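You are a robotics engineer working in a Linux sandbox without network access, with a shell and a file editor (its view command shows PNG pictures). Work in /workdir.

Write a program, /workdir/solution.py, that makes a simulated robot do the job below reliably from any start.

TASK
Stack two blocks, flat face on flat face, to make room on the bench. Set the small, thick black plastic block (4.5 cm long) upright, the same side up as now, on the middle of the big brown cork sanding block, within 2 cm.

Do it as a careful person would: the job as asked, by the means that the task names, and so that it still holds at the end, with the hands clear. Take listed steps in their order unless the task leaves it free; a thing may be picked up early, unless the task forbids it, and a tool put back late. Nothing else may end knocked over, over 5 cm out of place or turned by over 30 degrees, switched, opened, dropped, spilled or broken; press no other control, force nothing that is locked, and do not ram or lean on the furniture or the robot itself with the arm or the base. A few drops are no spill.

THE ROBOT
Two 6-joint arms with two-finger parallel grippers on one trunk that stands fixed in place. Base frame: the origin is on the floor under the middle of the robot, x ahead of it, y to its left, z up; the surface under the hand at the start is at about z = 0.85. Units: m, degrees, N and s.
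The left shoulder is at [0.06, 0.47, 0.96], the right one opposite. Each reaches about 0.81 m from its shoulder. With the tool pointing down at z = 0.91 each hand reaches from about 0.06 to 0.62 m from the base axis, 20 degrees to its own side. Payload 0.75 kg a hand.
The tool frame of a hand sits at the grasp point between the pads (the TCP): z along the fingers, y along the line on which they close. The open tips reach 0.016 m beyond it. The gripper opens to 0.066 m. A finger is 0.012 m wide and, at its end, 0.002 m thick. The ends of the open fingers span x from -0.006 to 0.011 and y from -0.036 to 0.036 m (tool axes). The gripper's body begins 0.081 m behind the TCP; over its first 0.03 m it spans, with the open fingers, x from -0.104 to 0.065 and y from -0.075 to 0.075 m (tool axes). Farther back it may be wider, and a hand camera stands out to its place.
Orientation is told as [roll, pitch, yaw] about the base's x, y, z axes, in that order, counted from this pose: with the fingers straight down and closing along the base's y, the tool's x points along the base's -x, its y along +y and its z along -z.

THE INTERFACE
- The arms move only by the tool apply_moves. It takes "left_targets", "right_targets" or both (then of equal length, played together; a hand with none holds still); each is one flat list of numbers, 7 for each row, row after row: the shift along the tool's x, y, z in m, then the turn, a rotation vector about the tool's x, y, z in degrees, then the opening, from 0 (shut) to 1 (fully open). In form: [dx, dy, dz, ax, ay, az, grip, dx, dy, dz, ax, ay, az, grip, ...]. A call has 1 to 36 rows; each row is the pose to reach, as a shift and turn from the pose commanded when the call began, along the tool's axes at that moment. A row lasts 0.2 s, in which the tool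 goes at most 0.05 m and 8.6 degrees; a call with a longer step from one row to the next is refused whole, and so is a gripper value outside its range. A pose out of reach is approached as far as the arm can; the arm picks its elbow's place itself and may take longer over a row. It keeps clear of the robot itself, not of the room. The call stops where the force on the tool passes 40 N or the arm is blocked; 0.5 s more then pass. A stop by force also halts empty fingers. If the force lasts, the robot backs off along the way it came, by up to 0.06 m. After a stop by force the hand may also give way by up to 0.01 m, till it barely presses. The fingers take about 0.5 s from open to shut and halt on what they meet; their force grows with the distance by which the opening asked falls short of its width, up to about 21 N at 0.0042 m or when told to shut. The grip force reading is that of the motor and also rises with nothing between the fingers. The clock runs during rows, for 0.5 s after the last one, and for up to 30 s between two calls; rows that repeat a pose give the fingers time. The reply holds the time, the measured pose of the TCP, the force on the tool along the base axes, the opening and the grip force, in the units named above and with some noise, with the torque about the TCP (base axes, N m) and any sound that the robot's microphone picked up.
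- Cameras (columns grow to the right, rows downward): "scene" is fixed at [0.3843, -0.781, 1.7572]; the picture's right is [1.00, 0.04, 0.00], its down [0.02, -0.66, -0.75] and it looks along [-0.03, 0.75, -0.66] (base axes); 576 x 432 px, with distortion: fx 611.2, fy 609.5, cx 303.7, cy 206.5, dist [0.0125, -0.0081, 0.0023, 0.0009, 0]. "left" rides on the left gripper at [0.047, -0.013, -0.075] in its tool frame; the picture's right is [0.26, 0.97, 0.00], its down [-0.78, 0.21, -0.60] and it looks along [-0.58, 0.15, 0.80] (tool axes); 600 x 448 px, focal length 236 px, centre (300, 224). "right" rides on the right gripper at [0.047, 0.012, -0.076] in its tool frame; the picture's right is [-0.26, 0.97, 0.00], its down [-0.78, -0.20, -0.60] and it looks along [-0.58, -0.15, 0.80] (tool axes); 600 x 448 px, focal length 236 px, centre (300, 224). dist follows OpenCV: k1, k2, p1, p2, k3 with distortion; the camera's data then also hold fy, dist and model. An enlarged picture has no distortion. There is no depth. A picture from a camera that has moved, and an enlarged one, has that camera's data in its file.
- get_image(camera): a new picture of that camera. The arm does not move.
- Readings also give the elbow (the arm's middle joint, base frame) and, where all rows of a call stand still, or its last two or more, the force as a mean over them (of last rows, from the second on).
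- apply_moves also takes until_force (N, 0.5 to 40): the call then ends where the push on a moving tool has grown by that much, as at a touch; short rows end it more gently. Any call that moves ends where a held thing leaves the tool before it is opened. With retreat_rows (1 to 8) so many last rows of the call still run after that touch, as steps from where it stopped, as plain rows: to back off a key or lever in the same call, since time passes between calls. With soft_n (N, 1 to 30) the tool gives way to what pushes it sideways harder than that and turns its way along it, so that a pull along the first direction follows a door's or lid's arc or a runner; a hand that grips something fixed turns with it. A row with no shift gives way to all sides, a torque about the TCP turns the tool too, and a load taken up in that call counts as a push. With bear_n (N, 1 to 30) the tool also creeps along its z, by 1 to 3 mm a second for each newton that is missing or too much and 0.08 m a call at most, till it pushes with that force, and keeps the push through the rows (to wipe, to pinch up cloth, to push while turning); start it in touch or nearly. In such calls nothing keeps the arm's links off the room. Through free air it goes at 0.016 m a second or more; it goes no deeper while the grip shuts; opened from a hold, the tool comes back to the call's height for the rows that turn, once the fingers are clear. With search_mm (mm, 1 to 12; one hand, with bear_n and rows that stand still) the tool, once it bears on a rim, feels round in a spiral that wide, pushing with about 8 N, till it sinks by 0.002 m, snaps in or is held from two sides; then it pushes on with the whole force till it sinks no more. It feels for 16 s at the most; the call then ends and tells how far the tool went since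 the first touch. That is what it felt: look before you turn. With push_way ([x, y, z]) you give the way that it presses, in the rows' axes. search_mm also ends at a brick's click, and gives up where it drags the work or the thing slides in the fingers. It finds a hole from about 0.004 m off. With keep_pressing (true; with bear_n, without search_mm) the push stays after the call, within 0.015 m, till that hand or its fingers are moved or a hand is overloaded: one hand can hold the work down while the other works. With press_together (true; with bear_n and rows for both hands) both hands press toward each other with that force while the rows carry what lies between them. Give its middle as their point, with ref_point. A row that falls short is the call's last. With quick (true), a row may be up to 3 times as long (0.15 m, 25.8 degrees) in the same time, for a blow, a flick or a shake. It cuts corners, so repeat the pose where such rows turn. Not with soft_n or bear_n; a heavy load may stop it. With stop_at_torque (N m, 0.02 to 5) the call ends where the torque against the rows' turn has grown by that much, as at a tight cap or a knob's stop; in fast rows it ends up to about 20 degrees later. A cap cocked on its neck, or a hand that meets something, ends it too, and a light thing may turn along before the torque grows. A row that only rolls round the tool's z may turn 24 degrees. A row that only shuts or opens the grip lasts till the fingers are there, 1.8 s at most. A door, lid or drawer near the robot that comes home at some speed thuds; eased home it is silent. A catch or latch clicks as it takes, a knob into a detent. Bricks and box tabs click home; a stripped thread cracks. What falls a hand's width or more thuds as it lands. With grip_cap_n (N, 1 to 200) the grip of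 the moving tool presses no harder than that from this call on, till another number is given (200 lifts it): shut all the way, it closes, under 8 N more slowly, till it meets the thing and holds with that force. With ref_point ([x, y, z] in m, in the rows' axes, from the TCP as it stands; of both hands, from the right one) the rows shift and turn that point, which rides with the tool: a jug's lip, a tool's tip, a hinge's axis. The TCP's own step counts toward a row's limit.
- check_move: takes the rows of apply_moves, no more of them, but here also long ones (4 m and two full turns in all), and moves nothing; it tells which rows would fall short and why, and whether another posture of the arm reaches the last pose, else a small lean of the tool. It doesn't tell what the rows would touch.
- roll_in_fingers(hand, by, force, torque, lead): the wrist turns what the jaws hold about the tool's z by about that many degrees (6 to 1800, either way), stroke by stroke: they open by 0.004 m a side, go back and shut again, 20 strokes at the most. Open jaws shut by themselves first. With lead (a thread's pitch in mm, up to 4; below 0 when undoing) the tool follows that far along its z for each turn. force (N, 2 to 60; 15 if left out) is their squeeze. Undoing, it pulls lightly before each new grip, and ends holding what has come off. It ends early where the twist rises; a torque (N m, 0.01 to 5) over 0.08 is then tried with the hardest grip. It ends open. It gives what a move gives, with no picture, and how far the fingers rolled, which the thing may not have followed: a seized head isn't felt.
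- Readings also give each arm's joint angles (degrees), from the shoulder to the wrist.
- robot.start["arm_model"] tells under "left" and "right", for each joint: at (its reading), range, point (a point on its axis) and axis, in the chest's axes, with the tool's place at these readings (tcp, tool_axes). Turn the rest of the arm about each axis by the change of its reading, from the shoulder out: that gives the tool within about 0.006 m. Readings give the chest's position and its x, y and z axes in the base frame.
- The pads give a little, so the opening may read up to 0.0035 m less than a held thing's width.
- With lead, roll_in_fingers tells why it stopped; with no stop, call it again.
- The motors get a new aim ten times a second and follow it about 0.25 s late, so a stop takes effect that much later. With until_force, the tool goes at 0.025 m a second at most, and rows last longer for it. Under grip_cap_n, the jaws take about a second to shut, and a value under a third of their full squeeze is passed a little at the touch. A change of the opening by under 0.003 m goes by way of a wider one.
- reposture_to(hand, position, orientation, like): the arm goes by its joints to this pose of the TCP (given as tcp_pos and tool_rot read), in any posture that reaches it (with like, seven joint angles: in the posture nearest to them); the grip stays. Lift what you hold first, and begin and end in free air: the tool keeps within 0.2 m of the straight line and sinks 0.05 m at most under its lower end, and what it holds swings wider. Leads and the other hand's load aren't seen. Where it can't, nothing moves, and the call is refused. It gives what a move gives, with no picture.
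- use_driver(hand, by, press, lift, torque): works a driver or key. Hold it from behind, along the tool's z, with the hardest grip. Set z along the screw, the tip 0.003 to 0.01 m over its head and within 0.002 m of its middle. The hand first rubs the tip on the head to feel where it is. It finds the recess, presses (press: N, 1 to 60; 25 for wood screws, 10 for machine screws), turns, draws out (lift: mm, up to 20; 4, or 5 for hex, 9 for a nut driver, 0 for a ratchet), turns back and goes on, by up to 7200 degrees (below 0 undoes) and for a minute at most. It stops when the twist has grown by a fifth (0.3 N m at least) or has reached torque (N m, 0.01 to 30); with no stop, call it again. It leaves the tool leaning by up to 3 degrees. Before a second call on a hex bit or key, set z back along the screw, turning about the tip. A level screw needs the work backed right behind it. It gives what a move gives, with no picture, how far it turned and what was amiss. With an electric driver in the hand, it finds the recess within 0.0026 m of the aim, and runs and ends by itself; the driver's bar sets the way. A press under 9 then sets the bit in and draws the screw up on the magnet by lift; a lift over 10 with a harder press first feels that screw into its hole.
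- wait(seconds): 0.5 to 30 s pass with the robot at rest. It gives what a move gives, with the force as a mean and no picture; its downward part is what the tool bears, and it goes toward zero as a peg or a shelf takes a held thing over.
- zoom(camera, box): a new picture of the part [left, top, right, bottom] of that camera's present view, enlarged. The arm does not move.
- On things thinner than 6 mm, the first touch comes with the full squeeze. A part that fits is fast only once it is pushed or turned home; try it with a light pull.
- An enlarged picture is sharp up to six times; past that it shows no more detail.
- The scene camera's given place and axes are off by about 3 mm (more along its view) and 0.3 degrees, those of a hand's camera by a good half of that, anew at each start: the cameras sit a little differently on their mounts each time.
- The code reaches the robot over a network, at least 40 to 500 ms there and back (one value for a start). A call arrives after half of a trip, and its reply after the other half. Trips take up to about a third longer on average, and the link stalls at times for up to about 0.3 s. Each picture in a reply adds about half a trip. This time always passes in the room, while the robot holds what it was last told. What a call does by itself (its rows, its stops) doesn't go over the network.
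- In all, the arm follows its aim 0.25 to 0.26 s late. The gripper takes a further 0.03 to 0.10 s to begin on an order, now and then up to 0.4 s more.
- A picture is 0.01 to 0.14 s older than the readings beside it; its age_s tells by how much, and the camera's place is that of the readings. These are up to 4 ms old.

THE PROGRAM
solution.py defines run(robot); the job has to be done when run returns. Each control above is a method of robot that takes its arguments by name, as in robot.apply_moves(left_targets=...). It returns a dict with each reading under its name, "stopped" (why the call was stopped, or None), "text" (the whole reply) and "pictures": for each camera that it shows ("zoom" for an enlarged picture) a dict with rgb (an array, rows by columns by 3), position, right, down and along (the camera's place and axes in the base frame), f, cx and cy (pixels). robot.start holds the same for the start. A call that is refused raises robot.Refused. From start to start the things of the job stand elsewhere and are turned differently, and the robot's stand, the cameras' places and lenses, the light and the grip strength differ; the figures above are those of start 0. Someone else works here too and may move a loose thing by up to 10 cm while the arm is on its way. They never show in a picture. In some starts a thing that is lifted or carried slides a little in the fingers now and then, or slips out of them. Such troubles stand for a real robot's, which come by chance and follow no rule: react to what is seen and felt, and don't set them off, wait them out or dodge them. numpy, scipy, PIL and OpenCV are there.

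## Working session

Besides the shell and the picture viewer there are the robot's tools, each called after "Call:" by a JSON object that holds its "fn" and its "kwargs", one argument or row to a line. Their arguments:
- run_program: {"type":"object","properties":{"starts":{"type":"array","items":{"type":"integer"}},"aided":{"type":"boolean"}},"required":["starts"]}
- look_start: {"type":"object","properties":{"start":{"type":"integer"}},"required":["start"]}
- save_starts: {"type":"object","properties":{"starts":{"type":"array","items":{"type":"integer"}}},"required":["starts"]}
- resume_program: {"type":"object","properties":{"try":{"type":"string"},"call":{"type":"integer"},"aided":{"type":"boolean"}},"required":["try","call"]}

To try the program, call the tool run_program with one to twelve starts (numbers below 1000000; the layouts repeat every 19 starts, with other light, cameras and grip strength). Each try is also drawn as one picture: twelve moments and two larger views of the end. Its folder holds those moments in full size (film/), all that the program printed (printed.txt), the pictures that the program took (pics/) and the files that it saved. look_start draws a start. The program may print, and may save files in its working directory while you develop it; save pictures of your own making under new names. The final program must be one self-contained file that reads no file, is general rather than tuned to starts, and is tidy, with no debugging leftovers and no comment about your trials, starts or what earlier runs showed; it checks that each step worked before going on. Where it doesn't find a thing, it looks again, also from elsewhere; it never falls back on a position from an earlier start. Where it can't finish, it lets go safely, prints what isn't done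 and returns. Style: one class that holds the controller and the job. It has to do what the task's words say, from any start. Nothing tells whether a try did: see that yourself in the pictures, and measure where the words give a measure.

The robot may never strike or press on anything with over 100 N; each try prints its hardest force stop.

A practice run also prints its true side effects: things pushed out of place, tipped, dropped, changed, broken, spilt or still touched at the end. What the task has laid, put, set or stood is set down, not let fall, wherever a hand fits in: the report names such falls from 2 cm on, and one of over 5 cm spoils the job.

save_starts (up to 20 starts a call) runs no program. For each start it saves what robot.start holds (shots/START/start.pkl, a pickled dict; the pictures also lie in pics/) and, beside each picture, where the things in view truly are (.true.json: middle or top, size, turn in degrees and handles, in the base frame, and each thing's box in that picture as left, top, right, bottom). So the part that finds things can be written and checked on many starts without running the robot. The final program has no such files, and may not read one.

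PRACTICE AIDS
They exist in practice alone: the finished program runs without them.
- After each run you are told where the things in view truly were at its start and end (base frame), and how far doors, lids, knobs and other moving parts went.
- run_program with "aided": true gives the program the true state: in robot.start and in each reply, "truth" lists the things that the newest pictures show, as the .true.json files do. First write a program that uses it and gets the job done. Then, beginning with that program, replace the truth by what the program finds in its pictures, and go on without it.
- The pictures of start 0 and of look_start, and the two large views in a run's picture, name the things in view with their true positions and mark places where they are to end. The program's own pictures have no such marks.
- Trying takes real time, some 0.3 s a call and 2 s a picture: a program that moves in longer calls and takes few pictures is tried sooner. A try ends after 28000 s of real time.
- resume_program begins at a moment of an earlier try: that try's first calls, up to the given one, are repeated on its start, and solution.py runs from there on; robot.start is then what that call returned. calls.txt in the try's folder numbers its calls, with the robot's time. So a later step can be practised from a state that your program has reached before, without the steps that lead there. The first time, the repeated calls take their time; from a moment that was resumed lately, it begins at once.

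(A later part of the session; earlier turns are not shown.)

```bash
cd /workdir && sed -n 1,420p solution.py
```

```text
"""Set the small black block on the middle of the cork sanding block.

Poses are 4 x 4 matrices in the base frame. The pose of a block has its origin
in the middle of the underside, x along the longer side and z up.
"""

from contextlib import suppress

import cv2
import numpy as np
from scipy import ndimage
from scipy.spatial.transform import Rotation

BENCH = 0.85
WORK_AREA = np.array([0.44, 0.0, BENCH])
WORK_RADIUS = 0.42
CORK = np.array([0.110, 0.062, 0.030])
BLOCK = np.array([0.045, 0.024, 0.016])
# The black block's size when it has fallen on a narrow side or on an end.
TOPPLED = [BLOCK[[0, 2, 1]], BLOCK[[1, 2, 0]]]
BEVEL = 0.001
CELL = 0.004
CLUTTER_HEIGHT = 0.04

SIDES = {"left": 1, "right": -1}
JOINTS = [0, 1, 3, 4, 5, 6]
FINGERS_DOWN = np.diag([-1.0, 1.0, -1.0, 1.0])
FULL_OPENING = 0.066
FINGER_TIP = 0.016
MOST_TILT = np.radians(50)
EASY_REACH = 0.565
FULL_REACH = 0.598
TRAVEL_HEIGHT = BENCH + 0.16
CARRY_CLEARANCE = 0.014
# From this far short of the cork's middle, a hand's camera sees its near end.
VIEWING_SETBACK = 0.02
# How far each joint's command has to lead it, turning backward and forward.
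JOINT_DRAG = np.radians([[-0.2, -2.0, -1.0, -0.3, -0.2, -0.3],
                         [0.2, -0.1, 0.1, 0.3, 0.3, 0.3]])
# A joint's drag is fully there once it turns by this many radians in a row.
LEAST_TURN = 0.003

WANTED_OFFSET = 0.010
ALLOWED_OFFSET = 0.017
ROUNDS = 10


class BlockStacker:
    """Finds both blocks, drives the arms and checks the stack."""

    def __init__(self, robot):
        self.robot = robot
        self.reading = robot.start
        self.chest = np.eye(4)
        self.chest[:3, :3] = np.transpose(robot.start["chest axes"])
        self.chest[:3, 3] = robot.start["chest position"]
        self.opening = dict.fromkeys(SIDES, FULL_OPENING)
        self.drag = {hand: JOINT_DRAG.copy() for hand in SIDES}
        self.command, self.aim, self.lead, self.last_turn = {}, {}, {}, {}
        self.reach_margin = 0.0
        self.held, self.refuge = {}, {}
        self.sag = 0.0
        self.seen, self.last_place = {}, {}
        self.size = {"block": BLOCK, "cork": CORK}
        self.cork_pixels = None
        self.dropped = False
        self.underside = np.zeros(3)
        self.failed_grasps = []
        self.times_stacked = 0
        ticks = np.arange(-WORK_RADIUS, WORK_RADIUS, CELL)
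        grid = np.meshgrid(ticks, ticks, [0.0], indexing="ij")
        self.cells = np.concatenate(grid, axis=-1) + WORK_AREA
        self.heights = np.zeros(self.cells.shape[:2])

    # ---------------------------------------------------------------- geometry

    @staticmethod
    def frame(position=(0, 0, 0), turn=(0, 0, 0)):
        pose = np.eye(4)
        pose[:3, :3] = Rotation.from_rotvec(turn).as_matrix()
        pose[:3, 3] = position
        return pose

    @staticmethod
    def between(start, end):
        """Shift and rotation vector from start to end, in start's axes."""
        change = np.linalg.inv(start) @ end
        return change[:3, 3], Rotation.from_matrix(change[:3, :3]).as_rotvec()

    @staticmethod
    def heading(pose):
        return np.arctan2(pose[1, 0], pose[0, 0])

    @staticmethod
    def apart(first, second):
        """Level distance between two poses."""
        return np.linalg.norm(first[:2, 3] - second[:2, 3])

    def raised(self, pose, height):
        return self.frame((0, 0, height)) @ pose

    def lifted(self, pose, level):
        """The pose, raised to this level if it lies lower."""
        return self.raised(pose, max(level - pose[2, 3], 0))

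    def facing(self, pose, heading):
        """The pose turned about its own z to this heading."""
        return pose @ self.frame(turn=(0, 0, heading - self.heading(pose)))

    def levelled(self, pose, height):
        """The pose set level at a height above the bench."""
        return self.frame((*pose[:2, 3], BENCH + height), (0, 0, self.heading(pose)))

    def line(self, start, end, stride, swing):
        """Poses from start to end, at most stride and swing (degrees) apart."""
        shift, turn = self.between(start, end)
        count = int(max(np.linalg.norm(shift) / stride,
                        np.degrees(np.linalg.norm(turn)) / swing)) + 1
        return [start @ self.frame(shift * part, turn * part)
                for part in np.arange(1, count + 1) / count]

    # ------------------------------------------------------------------ vision

    @staticmethod
    def project(view, points):
        ray = points - view["position"]
        depth = np.maximum(ray @ view["along"], 1e-3)
        x, y = ray @ view["right"] / depth, ray @ view["down"] / depth
        if view.get("dist") is not None:
            k1, k2, p1, p2, k3 = view["dist"]
            rr = np.minimum(x * x + y * y, 1.0)
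            radial = 1 + rr * (k1 + rr * (k2 + rr * k3))
            x, y = (x * radial + 2 * p1 * x * y + p2 * (rr + 2 * x * x),
                    y * radial + 2 * p2 * x * y + p1 * (rr + 2 * y * y))
        return view["cx"] + view["f"] * x, view["cy"] + view.get("fy", view["f"]) * y

    def sample(self, view, layer, points):
        """A picture layer's values at points in space; NaN outside the picture."""
        column, row = self.project(view, points)
        return ndimage.map_coordinates(layer, [row - 0.5, column - 0.5], order=1, cval=np.nan)

    @staticmethod
    def analyse(picture):
        """Add layers that tell both blocks from the yellow wood and its shadows.

        Each block gets a shade that rises outward across its outline, and a
        mask of the pixels that may belong to it.
        """
        smooth = cv2.GaussianBlur(picture["rgb"].astype(np.float32), (0, 0), 0.8)
        red, green, blue = cv2.split(smooth + 6)
        hue = (green - blue) / np.maximum(red - blue, 8)
        saturation = (red - blue) / red
        yellow = np.log(green / blue) - 1.5 * np.log(red / green)
        woody = np.minimum(yellow, 0.35) + 0.5 * np.log(green)
        warm = np.maximum(2.2 * red - 1.2 * blue, 1)
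        wood = (woody > np.percentile(woody, 95) - 0.35) & (saturation > 0.25)
        if not wood.any():
            wood[:] = True
        woody -= np.median(woody[wood])
        warm /= np.median(warm[wood])
        brown = ((woody < -0.15) & (abs(hue - 0.43) < 0.22) & (saturation > 0.25)
                 & (warm > np.where(saturation > 0.48, 0.3, 0.42)))
        return dict(picture,
                    block=(np.log(np.clip(warm, 0.2, 1) + 0.2), np.float32(warm < 0.52)),
                    cork=(np.maximum(woody, -0.9), np.float32(brown)),
                    black=np.float32((warm < 0.42) & ~brown),
                    bare=wood & (woody > -0.12),
                    brightness=np.log(cv2.GaussianBlur(smooth.mean(2), (0, 0), 1.3) + 25))

    def look(self, camera):
        view = self.analyse(self.robot.get_image(camera=camera)["pictures"][camera])
        if camera in SIDES:
            view["tcp"] = self.tool(camera)[:3, 3]
        return view

    def look_closer(self, view, size, pose):
        """An enlarged picture of a box that the fixed camera's view shows."""
        rows, columns = view["rgb"].shape[:2]
        whole = np.array([columns, rows])
        pixels = np.transpose(self.project(view, self.corners(size, pose)))
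        low, high = np.clip([pixels.min(0), pixels.max(0)], 0, whole)
        half = whole / 2 * np.clip(1.8 * max((high - low) / whole), 1 / 6, 1)
        middle = np.clip((low + high) / 2, half, whole - half)
        box = [int(round(edge)) for edge in (*(middle - half), *(middle + half))]
        return self.analyse(self.robot.zoom(camera="scene", box=box)["pictures"]["zoom"])

    @staticmethod
    def corners(size, pose):
        unit = np.array([(x, y, z) for x in (-0.5, 0.5) for y in (-0.5, 0.5) for z in (0, 1)])
        return unit * size @ pose[:3, :3].T + pose[:3, 3]

    def silhouette(self, view, size, pose):
        """Mask of the pixels that a box covers."""
        pixels = np.transpose(self.project(view, self.corners(size, pose)))
        mask = np.zeros(view["rgb"].shape[:2], np.uint8)
        return cv2.fillConvexPoly(mask, cv2.convexHull(np.int32(pixels)), 1) > 0

    @staticmethod
    def outline(size, poses, eye, count):
        """Points on a box's edges, their outward normals and share of its outline."""
        axes = np.eye(3)
        along, first, second = np.stack([(axes[i], a * axes[i - 1], b * axes[i - 2])
                                         for i in range(3) for a in (-1, 1) for b in (-1, 1)], 1)
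        half = size / 2 - BEVEL
        to_base = poses[:, :3, :3].transpose(0, 2, 1)
        centres = poses[:, :3, 3] + poses[:, :3, 2] * size[2] / 2
        eyes = np.einsum("nij,nj->ni", to_base, eye - centres)
        on_rim = (eyes @ first.T > abs(first) @ half) != (eyes @ second.T > abs(second) @ half)
        middles = (first + second) * half
        rays = middles - eyes[:, None]
        normals = np.cross(along, rays / np.linalg.norm(rays, axis=-1, keepdims=True))
        slant = np.linalg.norm(normals, axis=-1) + 1e-9
        normals *= (np.sign((normals * middles).sum(-1)) / slant)[..., None]
        spacing = (np.arange(count)[:, None] + 0.5) / count * 1.8 - 0.9
        points = (middles + BEVEL * normals)[:, :, None] + (along * half)[:, None] * spacing
        shares = np.repeat(on_rim * slant * (along @ size), count, 1)
        return (points.reshape(len(poses), -1, 3) @ to_base + centres[:, None],
                np.repeat(normals @ to_base, count, 1),
                shares / shares.sum(1, keepdims=True))

    def candidates(self, view, name, size, surface, radius):
        """The likeliest rough poses of a box on a surface, around its origin."""
        shade, mask = view[name]
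        possible = np.maximum(mask, view["black"])
        margin = 0.002 + 0.08 * size.min()
        axes, rise = surface[:3, :2], surface[:3, 2] * size[2] / 2
        ticks = np.arange(-radius, radius, margin)
        offsets = np.stack(np.meshgrid(ticks, ticks), -1).reshape(-1, 2)
        centres = offsets[np.hypot(*offsets.T) < radius] @ axes.T + surface[:3, 3] + rise
        angles = np.arange(12) * np.pi / 6
        ring = np.c_[np.cos(angles), np.sin(angles)] @ axes.T
        core = self.sample(view, possible, centres[:, None] + ring * 0.3 * size[1]) > 0.5
        centres = centres[core.mean(1) > 0.4]
        body = np.vstack([ring * 0.3 * size[1], ring * 0.4 * size[0]])
        centres = centres[(self.sample(view, mask, centres[:, None] + body) > 0.5).mean(1) > 0.1]
        around = self.sample(view, possible, centres[:, None] + ring * 0.9 * size.max()) < 0.5
        centres = centres[around.mean(1) > 0.1]
        if not len(centres):
            return []
        yaws = np.arange(15) * np.pi / 15
        scores = []
        for yaw in yaws:
            poses = np.tile(surface @ self.frame(turn=(0, 0, yaw)), (len(centres), 1, 1))
            poses[:, :3, 3] = centres - rise
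            points, normals, shares = self.outline(size, poses, view["position"], 3)
            inner, outer = points - margin * normals, points + margin * normals
            contrast = self.sample(view, shade, outer) - self.sample(view, shade, inner)
            edge = np.clip(contrast / 0.3, 0, 1) * self.sample(view, mask, inner)
            hollow = 1 - self.sample(view, possible, (inner + centres[:, None]) / 2)
            scores.append(np.nansum(shares * edge, 1) - np.nansum(shares * hollow, 1))
        best_yaw, score = yaws[np.argmax(scores, 0)], np.max(scores, 0)
        found = []
        while len(found) < 6 and score.max() > 0.15:
            best = score.argmax()
            pose = surface @ self.frame(turn=(0, 0, best_yaw[best]))
            pose[:3, 3] = centres[best] - rise
            found.append(pose)
            score[np.linalg.norm(centres - centres[best], axis=1) < 0.3 * size.max()] = 0
        return found

    def markings(self, view, size, pose):
        """How patterned a box's top face looks: 0 if plain, up to 1."""
        face = np.meshgrid(np.linspace(-0.38, 0.38, 24), np.linspace(-0.33, 0.33, 12), [1.0])
        points = np.concatenate(face, axis=-1) * size @ pose[:3, :3].T + pose[:3, 3]
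        brightness = self.sample(view, view["brightness"], points)
        detail = np.nan_to_num(brightness - ndimage.convolve(brightness, np.ones((3, 3)) / 9))
        return np.clip(25 * (abs(detail[1:-1, 1:-1]).mean() - 0.006), 0, 1)

    def fit(self, view, name, size, pose, pivot, height_doubt, tilt_doubt):
        """Fit a box's outline to the edges in a view.

        The surface under it may rise at the pivot and tilt about it by the
        given doubts. Returns the pose, the share of the outline that lies on
        edges, and a misfit: the share that is in plain view without an edge,
        plus penalties for an unlikely height or tilt and for markings where
        the black block is plain.
        """
        shade, mask = view[name]
        pivot = self.frame(pivot)
        local = np.linalg.inv(pivot) @ pose
        prior = np.array([0.1, 0.1, height_doubt, tilt_doubt, tilt_doubt, 1]) ** -2
        pixel = abs((pose[:3, 3] - view["position"]) @ view["along"]) / view["f"]
        gap, noise = max(0.0005, 1.5 * pixel), 0.0002 + 0.3 * pixel
        change = np.zeros(6)
        widest = 0.004 + 0.2 * size.min()
        for window in (widest, widest, *np.geomspace(widest, 0.0015, 8)):
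            points, normals, shares = self.outline(size, pose[None], view["position"], 14)
            points, normals, shares = points[shares > 0], normals[shares > 0], shares[shares > 0]
            steps = np.linspace(-1, 1, 61) * max(window, 2.5 * pixel)
            probes, out = points[:, None] + normals[:, None] * steps[:, None], normals[:, None]
            rise = np.nan_to_num(self.sample(view, shade, probes + gap * out)
                                 - self.sample(view, shade, probes - gap * out))
            own = self.sample(view, mask, probes - (gap + 0.0015) * out) > 0.5
            best = np.argmax(rise * own * (1 - 0.3 * abs(steps / steps[-1])), 1)
            peak = (rise * own)[np.arange(len(best)), best]
            near_peak = abs(steps - steps[best, None]) < 2 * gap
            ridge = np.maximum(rise - 0.6 * peak[:, None], 0) * near_peak + 1e-12
            misses, sharp = ridge @ steps / ridge.sum(1), peak > 0.1
            slopes = np.c_[normals, np.cross(points - pivot[:3, 3] - change[:3], normals)]
            update = np.zeros(6)
            for power in (1, 2, 2, 2, 2):
                outlying = 1 + ((misses - slopes @ update) / max(window / 3, 2 * noise)) ** 2
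                weights = 25 * sharp * shares / noise ** 2 / outlying ** power
                update = np.linalg.solve(slopes.T * weights @ slopes + np.diag(prior),
                                         slopes.T @ (weights * misses) - prior * change)
            change += update
            pose = pivot @ self.frame(change[:3], change[3:]) @ local
        matched = sharp & (abs(misses - slopes @ update) < 0.012 * size.max() + pixel)
        hidden = ~(self.sample(view, view["black"], points + 3 * gap * normals) < 0.5)
        penalty = 0.1 * ((change[2] / 0.015) ** 2 + (np.hypot(*change[3:5]) / 0.12) ** 2)
        if name == "block":
            hidden |= self.sample(view, view["cork"][1] - mask, points - 3 * gap * normals) > 0.5
            penalty += self.markings(view, size, pose)
        return pose, shares @ matched, shares @ ~(hidden | matched) + penalty

    @staticmethod
    def best_fit(fits, least):
        """The best of the fits that match at least this share of an outline, or None."""
        convincing = [fit for fit in fits if fit[1] >= least and fit[2] <= 0.4 * fit[1]]
        return max(convincing, key=lambda fit: fit[1] - fit[2], default=None)

    def possible_sizes(self, name):
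        if name == "cork":
            return [CORK]
        return [BLOCK, *TOPPLED] if self.dropped else [BLOCK]

    def find_on_surface(self, view, name, surface, radius):
        """A block's pose and its size as it lies, by the fixed camera; else None."""
        nudges = 0.006 * np.array([(0, 0, 0), (1, 0, 0), (-1, 0, 0), (0, 1, 0), (0, -1, 0)])
        fits = []
        for size in self.possible_sizes(name):
            handicap = 0.1 if name == "block" and size is not BLOCK else 0.0
            for rough in self.candidates(view, name, size, surface, radius)[:4]:
                close = self.look_closer(view, size, rough)
                for nudge in nudges:
                    pose, matched, misfit = self.fit(close, name, size, rough @ self.frame(nudge),
                                                     rough[:3, 3], 1e-4, 1e-3)
                    if matched > 0.9 and misfit < 0.1:
                        return pose, size
                    fits.append((pose, matched, misfit + handicap, size))
        best = self.best_fit(fits, 0.6 if name == "block" else 0.5)
        return best and (best[0], best[3])

    def find_in_scene(self, view, name):
        """Seek a block on the bench, and the black one on top of the cork before that."""
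        if name == "block":
            found = self.find_on_surface(view, name, self.cork_top(self.seen["cork"]), 0.06)
            if found and self.over_cork(found[0][:3, 3]):
                return found
        return self.find_on_surface(view, name, self.frame(WORK_AREA), WORK_RADIUS)

    def find_by_hand(self, view, name, size, guess, radius, least):
        """A box's pose near a guess, as the looking arm's readings place it, or None."""
        fits = [self.fit(view, name, size, rough, view["tcp"], 0.004, 0.02)
                for rough in (guess, *self.candidates(view, name, size, guess, radius))]
        best = self.best_fit(fits, least)
        return best and best[0]

    def cork_top(self, cork):
        return cork @ self.frame((0, 0, CORK[2]))

    def over_cork(self, points):
        cork = self.seen["cork"]
        return (abs((points - cork[:3, 3]) @ cork[:3, :2]) < CORK[:2] / 2).all(-1)

    def map_heights(self, view):
        """Estimate how high everything but the black block stands on the bench."""
        clutter = np.uint8(view["cork"][0] < -0.5)
        for name, pose in self.seen.items():
            clutter[self.silhouette(view, self.size[name] + 0.008, pose)] = 0
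        clutter = np.float32(cv2.morphologyEx(clutter, cv2.MORPH_CLOSE, np.ones((5, 5))))
        levels = np.linspace(0, CLUTTER_HEIGHT, 8, endpoint=False)
        blocked = [~(self.sample(view, clutter, self.cells + (0, 0, z)) < 0.5) for z in levels]
        self.heights = np.cumprod(blocked, 0).sum(0) * levels[1]
        self.heights[self.over_cork(self.cells)] = CORK[2]

    def check_cork(self):
        """Raise if the fixed camera now shows bare bench where it saw the cork."""
        uncovered = self.look("scene")["bare"] & self.cork_pixels
        if uncovered.sum() > 20 + 0.2 * self.cork_pixels.sum():
            raise RuntimeError("the cork has been moved")

    # -------------------------------------------------------------------- arms

    def tool(self, hand):
        turn = Rotation.from_euler("xyz", self.reading[f"{hand}_tool_rot"], degrees=True)
        return self.frame(self.reading[f"{hand}_tcp_pos"], turn.as_rotvec()) @ FINGERS_DOWN

    def shoulder(self, hand):
        return (self.chest @ self.frame(self.robot.start["arm_model"][hand]["point"][1]))[:3, 3]

    def stretch(self, hand, tool):
        """Distance from the shoulder to the wrist with the tool at this pose."""
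        model = self.robot.start["arm_model"][hand]
        length = np.linalg.norm(np.subtract(model["tcp"], model["point"][5]))
        return np.linalg.norm(tool[:3, 3] - length * tool[:3, 2] - self.shoulder(hand))

    def forward(self, hand, angles):
        """The tool's pose and Jacobian at these joint angles."""
        model = self.robot.start["arm_model"][hand]
        link, axes, points = self.chest, [], []
        for joint, angle in zip(JOINTS, angles):
            axis, point = np.array(model["axis"][joint]), np.array(model["point"][joint])
            axes.append(link[:3, :3] @ axis)
            points.append(link[:3, :3] @ point + link[:3, 3])
            turn = axis * (angle - np.radians(model["at"][joint]))
            link = link @ self.frame(point, turn) @ self.frame(-point)
        rest = Rotation.from_matrix(np.transpose(model["tool_axes"])).as_rotvec()
        tool = link @ self.frame(model["tcp"], rest)
        return tool, np.hstack([np.cross(axes, tool[:3, 3] - np.array(points)), axes]).T

    def inverse(self, hand, tool, angles):
        """The joint angles near the given ones that put the tool at this pose."""
        for _ in range(30):
            reached, jacobian = self.forward(hand, angles)
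            error = np.concatenate([reached[:3, :3] @ part for part in self.between(reached, tool)])
            if abs(error).max() < 2e-5:
                break
            step = np.linalg.solve(jacobian.T @ jacobian + 1e-4 * np.eye(6), jacobian.T @ error)
            angles = angles + np.clip(step, -0.2, 0.2)
```

```bash
cd /workdir && sed -n 420,946p solution.py
```

```text
            angles = angles + np.clip(step, -0.2, 0.2)
        return angles

    def anchor(self, hand):
        """Note where the joints are and how far their commands lead them."""
        angles = np.radians(self.reading[f"{hand}_joint angles"])[JOINTS]
        self.aim[hand] = self.inverse(hand, self.tool(hand), angles)
        self.lead[hand] = self.inverse(hand, self.command[hand], angles) - self.aim[hand]

    def reset_command(self, hand):
        """Give an absolute order, so that the pose the rows count from is known."""
        self.command[hand] = self.raised(self.tool(hand), 0.01)
        self.reading = self.robot.reposture_to(
            hand=hand, position=self.command[hand][:3, 3].tolist(),
            orientation=list(self.reading[f"{hand}_tool_rot"]),
            like=list(self.reading[f"{hand}_joint angles"]))
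        self.anchor(hand)

    def send(self, hand, commands):
        """Play commanded poses. False if the arm is stopped; raises if the block is lost."""
        poses = [self.command[hand]]
        for command in commands:
            poses += self.line(poses[-1], command, 0.048, 7.5)
        for first in range(1, len(poses), 20):
            batch, rows = poses[first:first + 20], []
            for pose in batch:
                shift, turn = self.between(self.command[hand], pose)
                rows += [*shift, *np.degrees(turn), self.opening[hand] / FULL_OPENING]
            self.reading = self.robot.apply_moves(**{f"{hand}_targets": list(map(float, rows))})
            self.command[hand] = batch[-1]
            if self.reading["stopped"]:
                self.command[hand] = self.tool(hand)
                self.anchor(hand)
            if hand in self.held:
                self.last_place["block"] = self.tool(hand)
                if not self.grips(hand, self.held[hand]):
                    del self.held[hand]
                    self.dropped = True
                    raise RuntimeError("the block slipped out")
            if self.reading["stopped"]:
                return False
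        return True

    def steer(self, hand, goal, stride, pace=1.0):
        """Go along a straight line with commands that lead each joint by its drag.

        The joints turn slower at long reach, where their friction reads as a
        large force on the tool.
        """
        if self.stretch(hand, goal) > FULL_REACH:
            self.reach_margin += 0.01
            raise RuntimeError(f"the {hand} arm cannot reach that far")
        commands = []
        for pose in self.line(self.forward(hand, self.aim[hand])[0], goal, stride * pace, 6):
            turn = self.inverse(hand, pose, self.aim[hand]) - self.aim[hand]
            most = np.interp(self.stretch(hand, pose), [0.45, EASY_REACH], np.radians([12, 3]))
            count = int(abs(turn[:3]).max() / (pace * most)) + 1
            drag = np.choose(turn > 0, self.drag[hand])
            sliding = np.minimum(abs(turn) / count / LEAST_TURN, 1)
            for _ in range(count):
                self.aim[hand] += turn / count
                self.lead[hand] += (drag - self.lead[hand]) * sliding
                commands.append(self.forward(hand, self.aim[hand] + self.lead[hand])[0])
            self.last_turn[hand] = turn
        return self.send(hand, commands + commands[-1:])

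    def move(self, hand, goal, stride=0.03):
        """Move through free air, and learn the joints' drag from where it ends."""
        if not (self.steer(hand, goal, stride) or self.steer(hand, goal, stride, pace=0.3)):
            raise RuntimeError(f"the {hand} arm is held up")
        self.anchor(hand)
        if goal[2, 3] < TRAVEL_HEIGHT - 0.01:
            for joint in np.flatnonzero(abs(self.last_turn[hand]) > LEAST_TURN):
                index = int(self.last_turn[hand][joint] > 0), joint
                felt = np.clip(self.lead[hand][joint] - JOINT_DRAG[index], -0.02, 0.02)
                self.drag[hand][index] += 0.7 * (JOINT_DRAG[index] + felt - self.drag[hand][index])

    def settle(self, hand, goal, tolerance=0.003):
        """Move to a pose and correct until the readings agree with it."""
        for _ in range(4):
            if np.linalg.norm(self.tool(hand)[:3, 3] - goal[:3, 3]) < tolerance:
                return
            self.move(hand, goal, stride=0.012)
        if np.linalg.norm(self.tool(hand)[:3, 3] - goal[:3, 3]) > tolerance + 0.006:
            raise RuntimeError(f"the {hand} hand did not get to its place")

    def touch_down(self, hand, expected):
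        """Lower the hand until it stops following, then take the push off.

        A halt well above the expected height has to last longer to count.
        Returns how far above that height the hand ended.
        """
        start = self.tool(hand)
        heights = [start[2, 3]]
        for level in np.arange(start[2, 3] - 0.002, expected - 0.025, -0.002):
            if not self.steer(hand, self.raised(start, level - start[2, 3]), 0.01):
                break
            heights.append(self.tool(hand)[2, 3])
            patience = 3 if heights[-1] < expected + 0.008 else 5
            if len(heights) > patience and heights[-1 - patience] - heights[-1] < 0.0005 * patience:
                break
        lead = (self.lead[hand] + self.drag[hand].mean(0)) / 2
        self.anchor(hand)
        self.send(hand, [self.forward(hand, self.aim[hand] + lead)[0]])
        self.anchor(hand)
        return heights[-1] - expected

    def set_fingers(self, hand, opening):
        self.held.pop(hand, None)
        self.refuge.pop(hand, None)
        self.opening[hand] = opening
        self.send(hand, [self.command[hand]] * 3)

    def grips(self, hand, width):
        return abs(self.reading[f"{hand}_finger_gap"] - width + 0.001) < 0.005

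    def travel(self, hand, goal):
        """Go to a pose by way of a height that clears the things on the bench."""
        before = self.tool(hand)
        for pose in (self.lifted(before, TRAVEL_HEIGHT), self.lifted(goal, TRAVEL_HEIGHT), goal):
            if not np.allclose(pose, before):
                self.move(hand, self.within_reach(hand, pose))
            before = pose

    def within_reach(self, hand, tool):
        """The pose, drawn level toward the shoulder as far as the arm needs."""
        inward = (self.shoulder(hand) - tool[:3, 3]) * (1, 1, 0)
        excess = max(self.stretch(hand, tool) - (FULL_REACH - 0.01), 0)
        return self.frame(1.2 * excess * inward / np.linalg.norm(inward)) @ tool

    def park(self, hand):
        """Fold the arm up by its shoulder, where it hides the least of the bench."""
        def distance_of_shadow(spot):
            eye = self.robot.start["pictures"]["scene"]["position"]
            arm = np.array([spot, spot + (0, 0, 0.2)]) - eye
            shadow = eye + arm * (BENCH - eye[2]) / np.minimum(arm[:, 2:], -0.01)
            return min(np.linalg.norm(shadow - WORK_AREA, axis=1).min(), WORK_RADIUS)

        spots = [self.shoulder(hand) + (0.21 * np.cos(angle), 0.21 * np.sin(angle), 0.13)
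                 for angle in SIDES[hand] * np.radians([-25, 15, 55])]
        spot = max(spots, key=distance_of_shadow)
        if np.linalg.norm(self.tool(hand)[:3, 3] - spot) > 0.04:
            self.leave_by_gate(hand)
            self.move(hand, self.frame(spot) @ FINGERS_DOWN)

    def leave_by_gate(self, hand):
        """Go to the pose between an arm's parking places and the work area."""
        gate = self.shoulder(hand) + (0.2, -0.2 * SIDES[hand], 0.12)
        self.travel(hand, self.frame(gate) @ FINGERS_DOWN)

    # ---------------------------------------------------------------- planning

    def grip_pose(self, site, tilt, back=0.0):
        """The tool with its fingertips on a site, leaning along the site's x."""
        lowest = FINGER_TIP * np.cos(tilt) + 0.006 * abs(np.sin(tilt))
        lean = self.frame((-0.005 * np.sin(tilt), 0, lowest), (0, -tilt, 0))
        return site @ lean @ self.frame((0, 0, back)) @ FINGERS_DOWN

    def carry_pose(self, site, tilt, setback=0.0):
        """The tool holding the block just clear of a site, or of a place short of it."""
        tool = self.grip_pose(site @ self.frame((-setback, 0, 0)), tilt)
        return self.raised(tool, CARRY_CLEARANCE + self.sag)

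    def strain(self, hand, site, tilt):
        """Cost of gripping at a site: zero within easy reach, infinite beyond reach."""
        stretch = self.stretch(hand, self.raised(self.grip_pose(site, tilt), 0.02))
        if stretch > FULL_REACH - 0.003:
            return np.inf
        return (max(stretch + self.reach_margin - EASY_REACH, 0) / 0.016) ** 3

    def turned_to_reach(self, hand, site, heading, tilt):
        """The site, turned from this heading no farther than the arm needs."""
        outward = site[:3, 3] - self.shoulder(hand)
        swing = (np.arctan2(outward[1], outward[0]) - heading + np.pi) % (2 * np.pi) - np.pi
        options = [self.facing(site, heading + part * swing) for part in np.linspace(0, 1, 6)]
        for part, option in zip(np.linspace(1, 0, 6), options):
            relaxed = self.stretch(hand, self.grip_pose(option, tilt)) < EASY_REACH
            if relaxed and abs(part * swing) < np.radians(75):
                return option
        return options[-1]

    def crowding(self, tool, opening):
        """Cost of how deep the fingers and the hand would stick in other things."""
        hull = [(0.06, y, -0.075) for y in (-0.02, 0, 0.02)]
        for up in (0, 0.012, 0.024, 0.036):
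            half_width, thickness = 0.006 + 0.55 * up, 0.002 + 0.5 * up
            hull += [(x * half_width, side * (opening / 2 + y * thickness), FINGER_TIP - up)
                     for x in (-1, 0, 1) for side in (-1, 1) for y in (0, 1)]
        points = np.array(hull) @ tool[:3, :3].T + tool[:3, 3]
        cost = 0.0
        for slack, weight in ((0.003, 150), (0.008, 40)):
            nearby = points[:, None, :2] + slack * np.array([(1, 0), (-1, 0), (0, 1), (0, -1)])
            index = np.moveaxis((nearby - self.cells[0, 0, :2]) / CELL, -1, 0)
            heights = ndimage.map_coordinates(self.heights, index, order=1).max(1)
            cost += weight * max((heights + BENCH - points[:, 2]).max(), 0)
        return cost

    def failures_at(self, pose):
        return [grasp for grasp in self.failed_grasps if self.apart(grasp["site"], pose) < 0.012]

    def grasps(self, block):
        """Every way to grip the block at this pose, each with its cost."""
        length, breadth = self.size["block"][:2]
        for hand in SIDES:
            outward = block[:3, 3] - self.shoulder(hand)
            for quarter in range(4):
                turn = self.frame(turn=(0, 0, quarter * np.pi / 2))
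                site = block @ turn
                if site[:3, 0] @ outward < -0.1 * np.linalg.norm(outward):
                    continue
                width = length if quarter % 2 else breadth
                failures = sum(failed["hand"] == hand and failed["site"][:3, 0] @ site[:3, 0] > 0.7
                               for failed in self.failures_at(block))
                for tilt in np.linspace(0, MOST_TILT, 11):
                    tool = self.grip_pose(site, tilt)
                    squeeze, opening = min(
                        (self.crowding(tool, gap) + 0.008 / (gap - width), gap)
                        for gap in np.minimum(width + np.array([0.014, 0.02, 0.034]), FULL_OPENING))
                    cost = (self.strain(hand, site, tilt) + squeeze + (tilt / 0.55) ** 4
                            + quarter % 2 + 0.7 * failures)
                    if np.isfinite(cost):
                        yield dict(cost=cost, hand=hand, site=site, turn=turn, width=width,
                                   opening=opening, tilt=tilt, goal_tilt=tilt, on_cork=False)

    def free_site(self, near, hands, reach):
        """A free place on the bench near a pose, within this reach of these arms."""
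        room = ndimage.distance_transform_edt(self.heights == 0) * CELL
        farthest = np.max([np.linalg.norm((self.cells - self.shoulder(hand))[..., :2], axis=-1)
                           for hand in hands], 0)
        way = np.linalg.norm(self.cells - near[:3, 3], axis=-1)
        cost = 12 * np.maximum(0.075 - room, 0) + 6 * np.maximum(farthest - reach, 0) + way
        return self.frame(self.cells[np.unravel_index(cost.argmin(), cost.shape)])

    def stacking_plans(self, block):
        """Every way to take the block from this pose straight to the cork."""
        top = self.cork_top(self.seen["cork"])
        for grasp in self.grasps(block):
            hand, tilt = grasp["hand"], grasp["tilt"]
            goal = self.turned_to_reach(hand, top, self.heading(grasp["site"]), tilt)
            cost = grasp["cost"] + self.strain(hand, goal, tilt)
            yield dict(grasp, cost=cost, goal=goal, on_cork=True)

    def relay_plans(self, block):
        """Every way to put the block where a second grasp takes it to the cork."""
        spot, grasps = self.free_site(block, SIDES, 0.59), list(self.grasps(block))
        for heading in np.radians([-40, -20, 0, 20, 40]):
            goal = self.facing(spot, heading)
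            onward = min((plan["cost"] for plan in self.stacking_plans(goal)), default=np.inf)
            for grasp in grasps:
                cost = grasp["cost"] + self.strain(grasp["hand"], goal, grasp["tilt"]) + onward + 1
                yield dict(grasp, cost=cost, goal=goal)

    def righting_plans(self, block):
        """Every way to tip the toppled block far enough to settle on its underside."""
        underside = block[:3, 1] * np.sign(block[:3, 1] @ self.underside)
        spots = {hand: self.free_site(block, [hand], 0.52) for hand in SIDES}
        for grasp in self.grasps(block):
            hand, site = grasp["hand"], grasp["site"]
            way = round(site[:3, 0] @ underside)
            tilt = grasp["tilt"] - way * np.radians(45)
            if way and -0.3 < tilt < MOST_TILT + 0.01:
                goal = self.turned_to_reach(hand, spots[hand], self.heading(site), tilt)
                cost = grasp["cost"] + self.strain(hand, goal, tilt)
                yield dict(grasp, cost=cost, goal=goal, goal_tilt=tilt)

    def plan(self):
        block = self.seen["block"]
        if self.size["block"] is BLOCK:
            plans = [*self.stacking_plans(block), *self.relay_plans(block)]
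        else:
            plans = self.righting_plans(block)
        plans = [plan for plan in plans if np.isfinite(plan["cost"])]
        if not plans:
            raise RuntimeError("the blocks are out of reach")
        return min(plans, key=lambda plan: plan["cost"])

    # ----------------------------------------------------------------- the job

    def look_down_on(self, hand, spot, height):
        self.travel(hand, self.grip_pose(self.frame((*spot[:2], BENCH)), 0.2, height))
        return self.look(hand)

    def find_on_cork(self, view):
        """The block's pose on the cork, from a hand's view that shows both; else None."""
        cork = self.find_by_hand(view, "cork", CORK, self.seen["cork"], 0.05, 0.5)
        if cork is None:
            return None
        block = self.find_by_hand(view, "block", BLOCK, self.cork_top(cork), 0.05, 0.7)
        if block is None:
            return None
        block = self.levelled(self.seen["cork"] @ np.linalg.inv(cork) @ block, CORK[2])
        return block if self.over_cork(block[:3, 3]) else None

    def search_by_hand(self, name):
        """Look over the bench with the hand cameras, first where the thing last was."""
        spots = [WORK_AREA + (x, y, 0) for y in (0.06, -0.06, 0.2, -0.2) for x in (-0.06, 0.08)]
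        if name in self.last_place:
            spots.insert(0, np.append(self.last_place[name][:2, 3], BENCH))
        for spot in spots:
            hand = "left" if spot[1] > 0 else "right"
            self.bring_out(hand)
            view = self.look_down_on(hand, spot, 0.15)
            pose = self.find_on_cork(view) if name == "block" else None
            if pose is not None:
                return pose, BLOCK
            for size in self.possible_sizes(name):
                pose = self.find_by_hand(view, name, size, self.frame(spot), 0.16, 0.6)
                if pose is not None:
                    close = self.look_down_on(hand, pose[:3, 3], 0.1)
                    pose = self.find_by_hand(close, name, size, self.levelled(pose, 0), 0.03, 0.7)
                if pose is not None:
                    return self.levelled(pose, 0), size
        raise RuntimeError(f"the {name} is nowhere to be seen")

    def bring_out(self, hand):
        """Park the other arm and unfold this one."""
        self.park("left" if hand == "right" else "right")
        if self.apart(self.tool(hand), self.frame(self.shoulder(hand))) < 0.25:
            self.leave_by_gate(hand)

    def survey(self):
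        """With the arms out of the way, locate both blocks and the clutter."""
        for hand in SIDES:
            self.park(hand)
        view = self.look("scene")
        cork = self.find_in_scene(view, "cork")
        self.seen["cork"] = self.last_place["cork"] = (cork or self.search_by_hand("cork"))[0]
        # Both come from one kind of camera, so that their errors cancel.
        found = cork and self.find_in_scene(view, "block")
        trusted = found and len(self.failures_at(found[0])) < 3
        block, size = found if trusted else self.search_by_hand("block")
        if size is not BLOCK and self.size["block"] is BLOCK:
            # A block that topples turns its underside toward where it came from.
            self.underside = self.last_place["block"][:3, 3] - block[:3, 3]
        self.seen["block"] = self.last_place["block"] = block
        self.size["block"] = size
        self.cork_pixels = self.silhouette(view, CORK, self.seen["cork"]) & (view["cork"][0] < -0.2)
        self.map_heights(view)

    def sight_block(self, plan, site, tolerance):
        """The site under the block, corrected by the hand's camera within a tolerance."""
        view = self.look(plan["hand"])
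        guess = self.levelled(site @ plan["turn"], site[2, 3] - BENCH)
        block = self.find_by_hand(view, "block", self.size["block"], guess, 0.045, 0.5)
        if block is None:
            raise RuntimeError("the block is no longer where it was")
        found = block @ plan["turn"]
        if found[:3, 0] @ site[:3, 0] < 0:
            found = found @ self.frame(turn=(0, 0, np.pi))
        if self.apart(found, site) > tolerance or found[:3, 0] @ site[:3, 0] < 0.95:
            raise RuntimeError("the block has been moved")
        return found

    def measure_sag(self, plan):
        """How far the held block has slid below the fingertips; a safe figure if unseen."""
        site = self.tool(plan["hand"]) @ np.linalg.inv(self.grip_pose(np.eye(4), plan["tilt"]))
        view, size = self.look(plan["hand"]), self.size["block"]
        guesses = [self.raised(site @ plan["turn"], -slide) for slide in (0, 0.008)]
        fits = [self.fit(view, "block", size, guess, site[:3, 3], 0.003, 0.1) for guess in guesses]
        pose, matched, _ = max(fits, key=lambda fit: fit[1])
        lowest = self.corners(size, np.linalg.inv(site) @ pose)[:, 2].min()
        return np.clip(-lowest - 0.003, 0, 0.014) if matched > 0.5 else 0.006

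    def pick(self, plan):
        """Close in on the block by sight, feel for the surface beside it and grip it."""
        hand, site, tilt = plan["hand"], plan["site"], plan["tilt"]
        self.bring_out(hand)
        self.travel(hand, self.grip_pose(site, tilt, 0.09))
        site = self.sight_block(plan, site, 0.035)
        near = self.grip_pose(site, tilt, 0.042 / np.cos(tilt))
        self.move(hand, self.within_reach(hand, near), stride=0.015)
        site = self.sight_block(plan, site, 0.015)
        self.check_cork()
        self.set_fingers(hand, plan["opening"])
        grip = self.grip_pose(site, tilt)
        self.settle(hand, self.raised(self.grip_pose(site, tilt, 0.015), 0.01), 0.0025)
        self.move(hand, self.raised(grip, 0.009), stride=0.006)
        if abs(self.touch_down(hand, grip[2, 3])) > 0.011:
            raise RuntimeError("the fingers did not get down beside the block")
        self.set_fingers(hand, 0.0)
        if not self.grips(hand, plan["width"]):
            raise RuntimeError("the fingers missed the block")
        self.held[hand] = plan["width"]
        return self.tool(hand) @ np.linalg.inv(self.grip_pose(np.eye(4), tilt))

    def clear_way(self, start, end):
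        """The share of the way that is free at its start's level, and the height after that."""
        length = max(self.apart(start, end), 1e-6)
        way = (end[:2, 3] - start[:2, 3]) / length
        offsets = self.cells[..., :2] - start[:2, 3]
        ahead, aside = offsets @ way, abs(offsets @ (-way[1], way[0]))
        in_way = (ahead > 0.01) & (ahead < length + 0.04) & (aside < 0.04) & (self.heights > 0.006)
        free = np.clip(ahead[in_way].min(initial=np.inf) - 0.06, 0, length)
        highest = BENCH + self.heights[in_way].max(initial=0)
        return free / length, max(highest, start[2, 3], end[2, 3])

    def carry(self, plan, site):
        """Carry the block to above the goal, no higher than the things on the way need."""
        hand, start, end = plan["hand"], plan["site"], plan["goal"]
        goal = end.copy()
        goal[:3, :3] = site[:3, :3] @ start[:3, :3].T @ end[:3, :3]
        goal[:3, 3] += site[:3, 3] - start[:3, 3]
        free, high = self.clear_way(start, end)
        self.sag = 0.0
        first = self.carry_pose(site, plan["tilt"])
        last = self.carry_pose(goal, plan["goal_tilt"], VIEWING_SETBACK if plan["on_cork"] else 0.0)
        shift, turn = self.between(first, self.raised(last, start[2, 3] - end[2, 3]))
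        foot = first @ self.frame(shift * free, turn * free)
        self.move(hand, first, stride=0.006)
        self.settle(hand, first, 0.005)
        if free > 0:
            self.move(hand, self.within_reach(hand, foot), stride=0.02)
        if free < 1:
            self.sag = self.measure_sag(plan)
            crest = self.within_reach(hand, self.raised(foot, high + self.sag - start[2, 3]))
            self.settle(hand, crest, 0.004)
            self.check_cork()
            self.refuge[hand] = crest
            over = self.within_reach(hand, self.raised(last, high + self.sag - end[2, 3]))
            self.move(hand, over, stride=0.02)
        return goal

    def sight_cork(self, plan, goal):
        """The goal, shifted to the middle of the cork's top by the hand's camera."""
        hand, turn = plan["hand"], self.heading(self.seen["cork"]) - self.heading(plan["goal"])
        guess = goal @ self.frame((0, 0, -CORK[2]), (0, 0, turn))
        cork = self.find_by_hand(self.look(hand), "cork", CORK, guess, 0.13, 0.3)
        if cork is None:
            return None
        return self.frame(np.append(self.cork_top(cork)[:2, 3] - goal[:2, 3], 0)) @ goal

    def centre_on_cork(self, plan, goal):
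        """Bring the held block over the middle of the cork."""
        hand, tilt = plan["hand"], plan["tilt"]
        for _ in range(4):
            found = self.sight_cork(plan, goal)
            if found is None:
                break
            if self.apart(found, goal) < 0.02:
                self.settle(hand, self.carry_pose(found, tilt), 0.004)
                return found
            goal = found
            self.move(hand, self.carry_pose(goal, tilt, VIEWING_SETBACK), stride=0.012)
        raise RuntimeError("the cork is no longer where it was")

    def set_down(self, plan, goal):
        """Lower the block until it rests and let go."""
        hand, rest = plan["hand"], self.grip_pose(goal, plan["goal_tilt"])
        self.move(hand, self.raised(rest, self.sag + 0.007), stride=0.005)
        if abs(self.touch_down(hand, rest[2, 3] + self.sag)) > 0.017:
            raise RuntimeError("the block did not come to rest where it should")
        self.let_go(hand)

    def let_go(self, hand):
        """Open just enough not to drag what the fingertips touch."""
        self.set_fingers(hand, min(self.reading[f"{hand}_finger_gap"] + 0.009, FULL_OPENING))

    def withdraw(self, hand):
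        """Draw the fingers back and up, and open them once they are clear."""
        if self.opening[hand] == 0:
            self.let_go(hand)
        back = self.raised(self.tool(hand) @ self.frame((0, 0, -0.03)), 0.03)
        self.move(hand, self.within_reach(hand, back), stride=0.01)
        self.opening[hand] = FULL_OPENING
        self.travel(hand, self.lifted(back, TRAVEL_HEIGHT))

    def put_back(self, hand):
        """Set the held block down where it last was over a free, flat surface."""
        refuge = self.refuge.pop(hand, None)
        if refuge is not None:
            clear = self.lifted(self.tool(hand), refuge[2, 3])
            self.settle(hand, self.within_reach(hand, clear), 0.005)
            self.move(hand, refuge, stride=0.02)
        self.touch_down(hand, BENCH + FINGER_TIP)

    def clear_hands(self):
        """Put down whatever is held, open the hands and lift them clear."""
        for hand in SIDES:
            if hand not in self.command:
                self.reset_command(hand)
            if hand in self.held:
                self.put_back(hand)
            if self.tool(hand)[2, 3] < TRAVEL_HEIGHT - 0.03:
                self.withdraw(hand)
                self.reset_command(hand)

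    def stack_offset(self):
        """How far the block is from the cork's middle; infinite unless flat on it."""
        block, top = self.seen["block"], self.cork_top(self.seen["cork"])
        stacked = self.size["block"] is BLOCK and abs(block[2, 3] - top[2, 3]) < 0.01
        return self.apart(block, top) if stacked else np.inf

    def transfer(self, plan):
        """Take the block to the plan's goal."""
        self.failed_grasps.append(plan)
        site = self.pick(plan)
        self.failed_grasps.pop()
        goal = self.carry(plan, site)
        if plan["on_cork"]:
            goal = self.centre_on_cork(plan, goal)
        self.set_down(plan, goal)
        self.times_stacked += plan["on_cork"]
        self.underside = plan["goal"][:3, :3] @ plan["site"][:3, :3].T @ self.underside

    def run(self):
        """Look and act in turns until the stack is seen to be right."""
        for rounds_left in range(ROUNDS, -1, -1):
            try:
                self.clear_hands()
                self.survey()
                offset, exacting = self.stack_offset(), rounds_left and self.times_stacked < 2
                if offset < (WANTED_OFFSET if exacting else ALLOWED_OFFSET):
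                    for hand in SIDES:
                        self.park(hand)
                    print(f"Done: the block lies {1000 * offset:.0f} mm from the cork's middle.")
                    return
                if rounds_left:
                    self.transfer(self.plan())
            except (RuntimeError, self.robot.Refused) as trouble:
                print(f"Setback: {trouble}.")
        with suppress(RuntimeError, self.robot.Refused):
            self.clear_hands()
        print("Not done: the black block was not seen on the middle of the cork block.")


def run(robot):
    BlockStacker(robot).run()
```

```bash
cd /workdir && for d in runs/014_* runs/015_*; do echo "== $d $(md5sum < $d/solution.py | cut -c1-8)"; cat $d/printed.txt; done; ls runs/015_start9501/film runs/015_start9501/pics
```

```text
== runs/014_start9504 a2757a2a
Setback: the block is no longer where it was.
Done: the block lies 1 mm from the cork's middle.
== runs/014_start9510 a2757a2a
Done: the block lies 1 mm from the cork's middle.
== runs/014_start9511 a2757a2a
Setback: the block has been moved.
Done: the block lies 1 mm from the cork's middle.
== runs/014_start9512 a2757a2a
Done: the block lies 4 mm from the cork's middle.
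== runs/014_start9513 a2757a2a
Done: the block lies 3 mm from the cork's middle.
== runs/014_start9514 a2757a2a
Setback: the block is no longer where it was.
Done: the block lies 2 mm from the cork's middle.
== runs/014_start9515 a2757a2a
Done: the block lies 2 mm from the cork's middle.
== runs/014_start9516 a2757a2a
Done: the block lies 5 mm from the cork's middle.
== runs/014_start9517 a2757a2a
Done: the block lies 3 mm from the cork's middle.
== runs/014_start9518 a2757a2a
Done: the block lies 2 mm from the cork's middle.
== runs/015_start9500 a2757a2a
Done: the block lies 3 mm from the cork's middle.
== runs/015_start9501 a2757a2a
Setback: the cork has been moved.
Done: the block lies 8 mm from the cork's middle.
== runs/015_start9502 a2757a2a
Done: the block lies 4 mm from the cork's middle.
== runs/015_start9503 a2757a2a
Setback: the block is no longer where it was.
Done: the block lies 3 mm from the cork's middle.
== runs/015_start9505 a2757a2a
Done: the block lies 4 mm from the cork's middle.
== runs/015_start9506 a2757a2a
Done: the block lies 5 mm from the cork's middle.
== runs/015_start9507 a2757a2a
Done: the block lies 7 mm from the cork's middle.
== runs/015_start9508 a2757a2a
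Setback: the block is no longer where it was.
Done: the block lies 2 mm from the cork's middle.
== runs/015_start9509 a2757a2a
Done: the block lies 3 mm from the cork's middle.
runs/015_start9501/film:
00_0s.png
01_18s.png
02_34s.png
03_52s.png
04_68s.png
05_80s.png
06_98s.png
07_117s.png
08_134s.png
09_158s.png
10_182s.png
11_205s.png

runs/015_start9501/pics:
000_left.json
000_left.png
000_right.json
000_right.png
000_scene.json
000_scene.png
008_scene.json
008_scene.png
009_zoom.json
009_zoom.png
010_zoom.json
010_zoom.png
011_zoom.json
011_zoom.png
012_zoom.json
012_zoom.png
019_left.json
019_left.png
022_left.json
022_left.png
023_scene.json
023_scene.png
034_scene.json
034_scene.png
035_zoom.json
035_zoom.png
036_zoom.json
036_zoom.png
037_zoom.json
037_zoom.png
038_zoom.json
038_zoom.png
039_zoom.json
039_zoom.png
041_zoom.json
041_zoom.png
047_right.json
047_right.png
049_right.json
049_right.png
051_scene.json
051_scene.png
084_scene.json
084_scene.png
085_zoom.json
085_zoom.png
086_zoom.json
086_zoom.png
087_zoom.json
087_zoom.png
088_zoom.json
088_zoom.png
089_zoom.json
089_zoom.png
090_zoom.json
090_zoom.png
096_left.json
096_left.png
098_left.json
098_left.png
099_scene.json
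099_scene.png
114_left.json
114_left.png
116_scene.json
116_scene.png
118_left.json
118_left.png
139_scene.json
139_scene.png
140_zoom.json
140_zoom.png
141_zoom.json
141_zoom.png
142_zoom.json
142_zoom.png
143_zoom.json
143_zoom.png
144_zoom.json
144_zoom.png
```

View /workdir/runs/015_start9501/film.png

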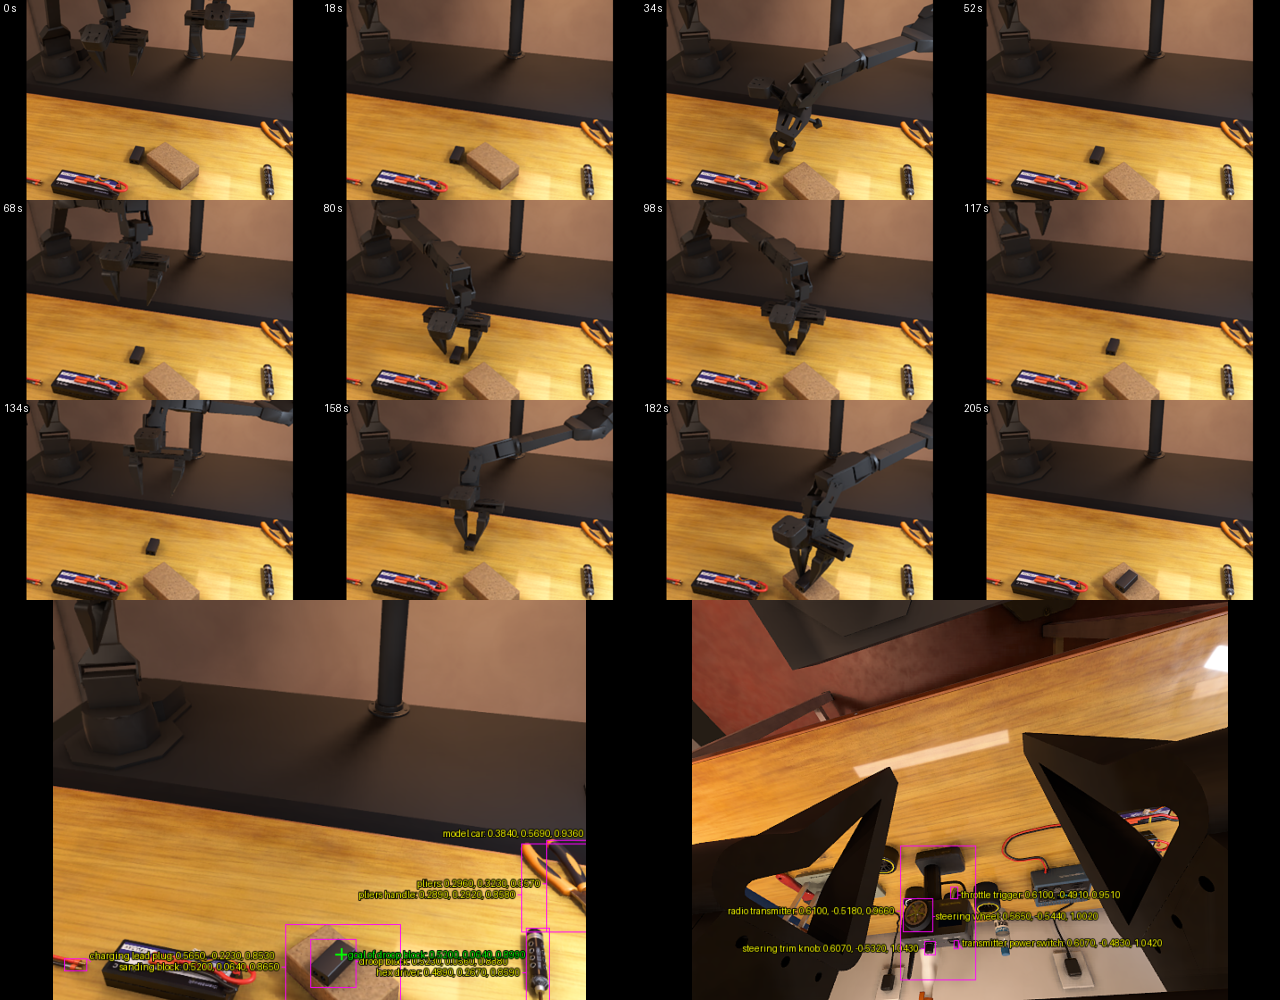

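```bash
cd /workdir && python - <<'E'
import glob,cv2,numpy as np
ims=[]
for d in sorted(glob.glob('runs/014_*')+glob.glob('runs/015_*')):
    im=cv2.imread(sorted(glob.glob(d+'/film/*.png'))[-1])
    im=cv2.resize(im,(400,300),interpolation=cv2.INTER_AREA)
    cv2.putText(im,d[-4:],(5,22),0,.7,(0,255,0),2); ims.append(im)
ims.append(np.zeros_like(ims[0]))
cv2.imwrite('view/final_ends.png',np.vstack([np.hstack(ims[i:i+4]) for i in range(0,20,4)]))
E
md5sum solution.py; grep -nE "open\(|truth|pickle|imwrite|imread" solution.py
```

```text
a2757a2a14f871470afd7b037caa76be  solution.py
```

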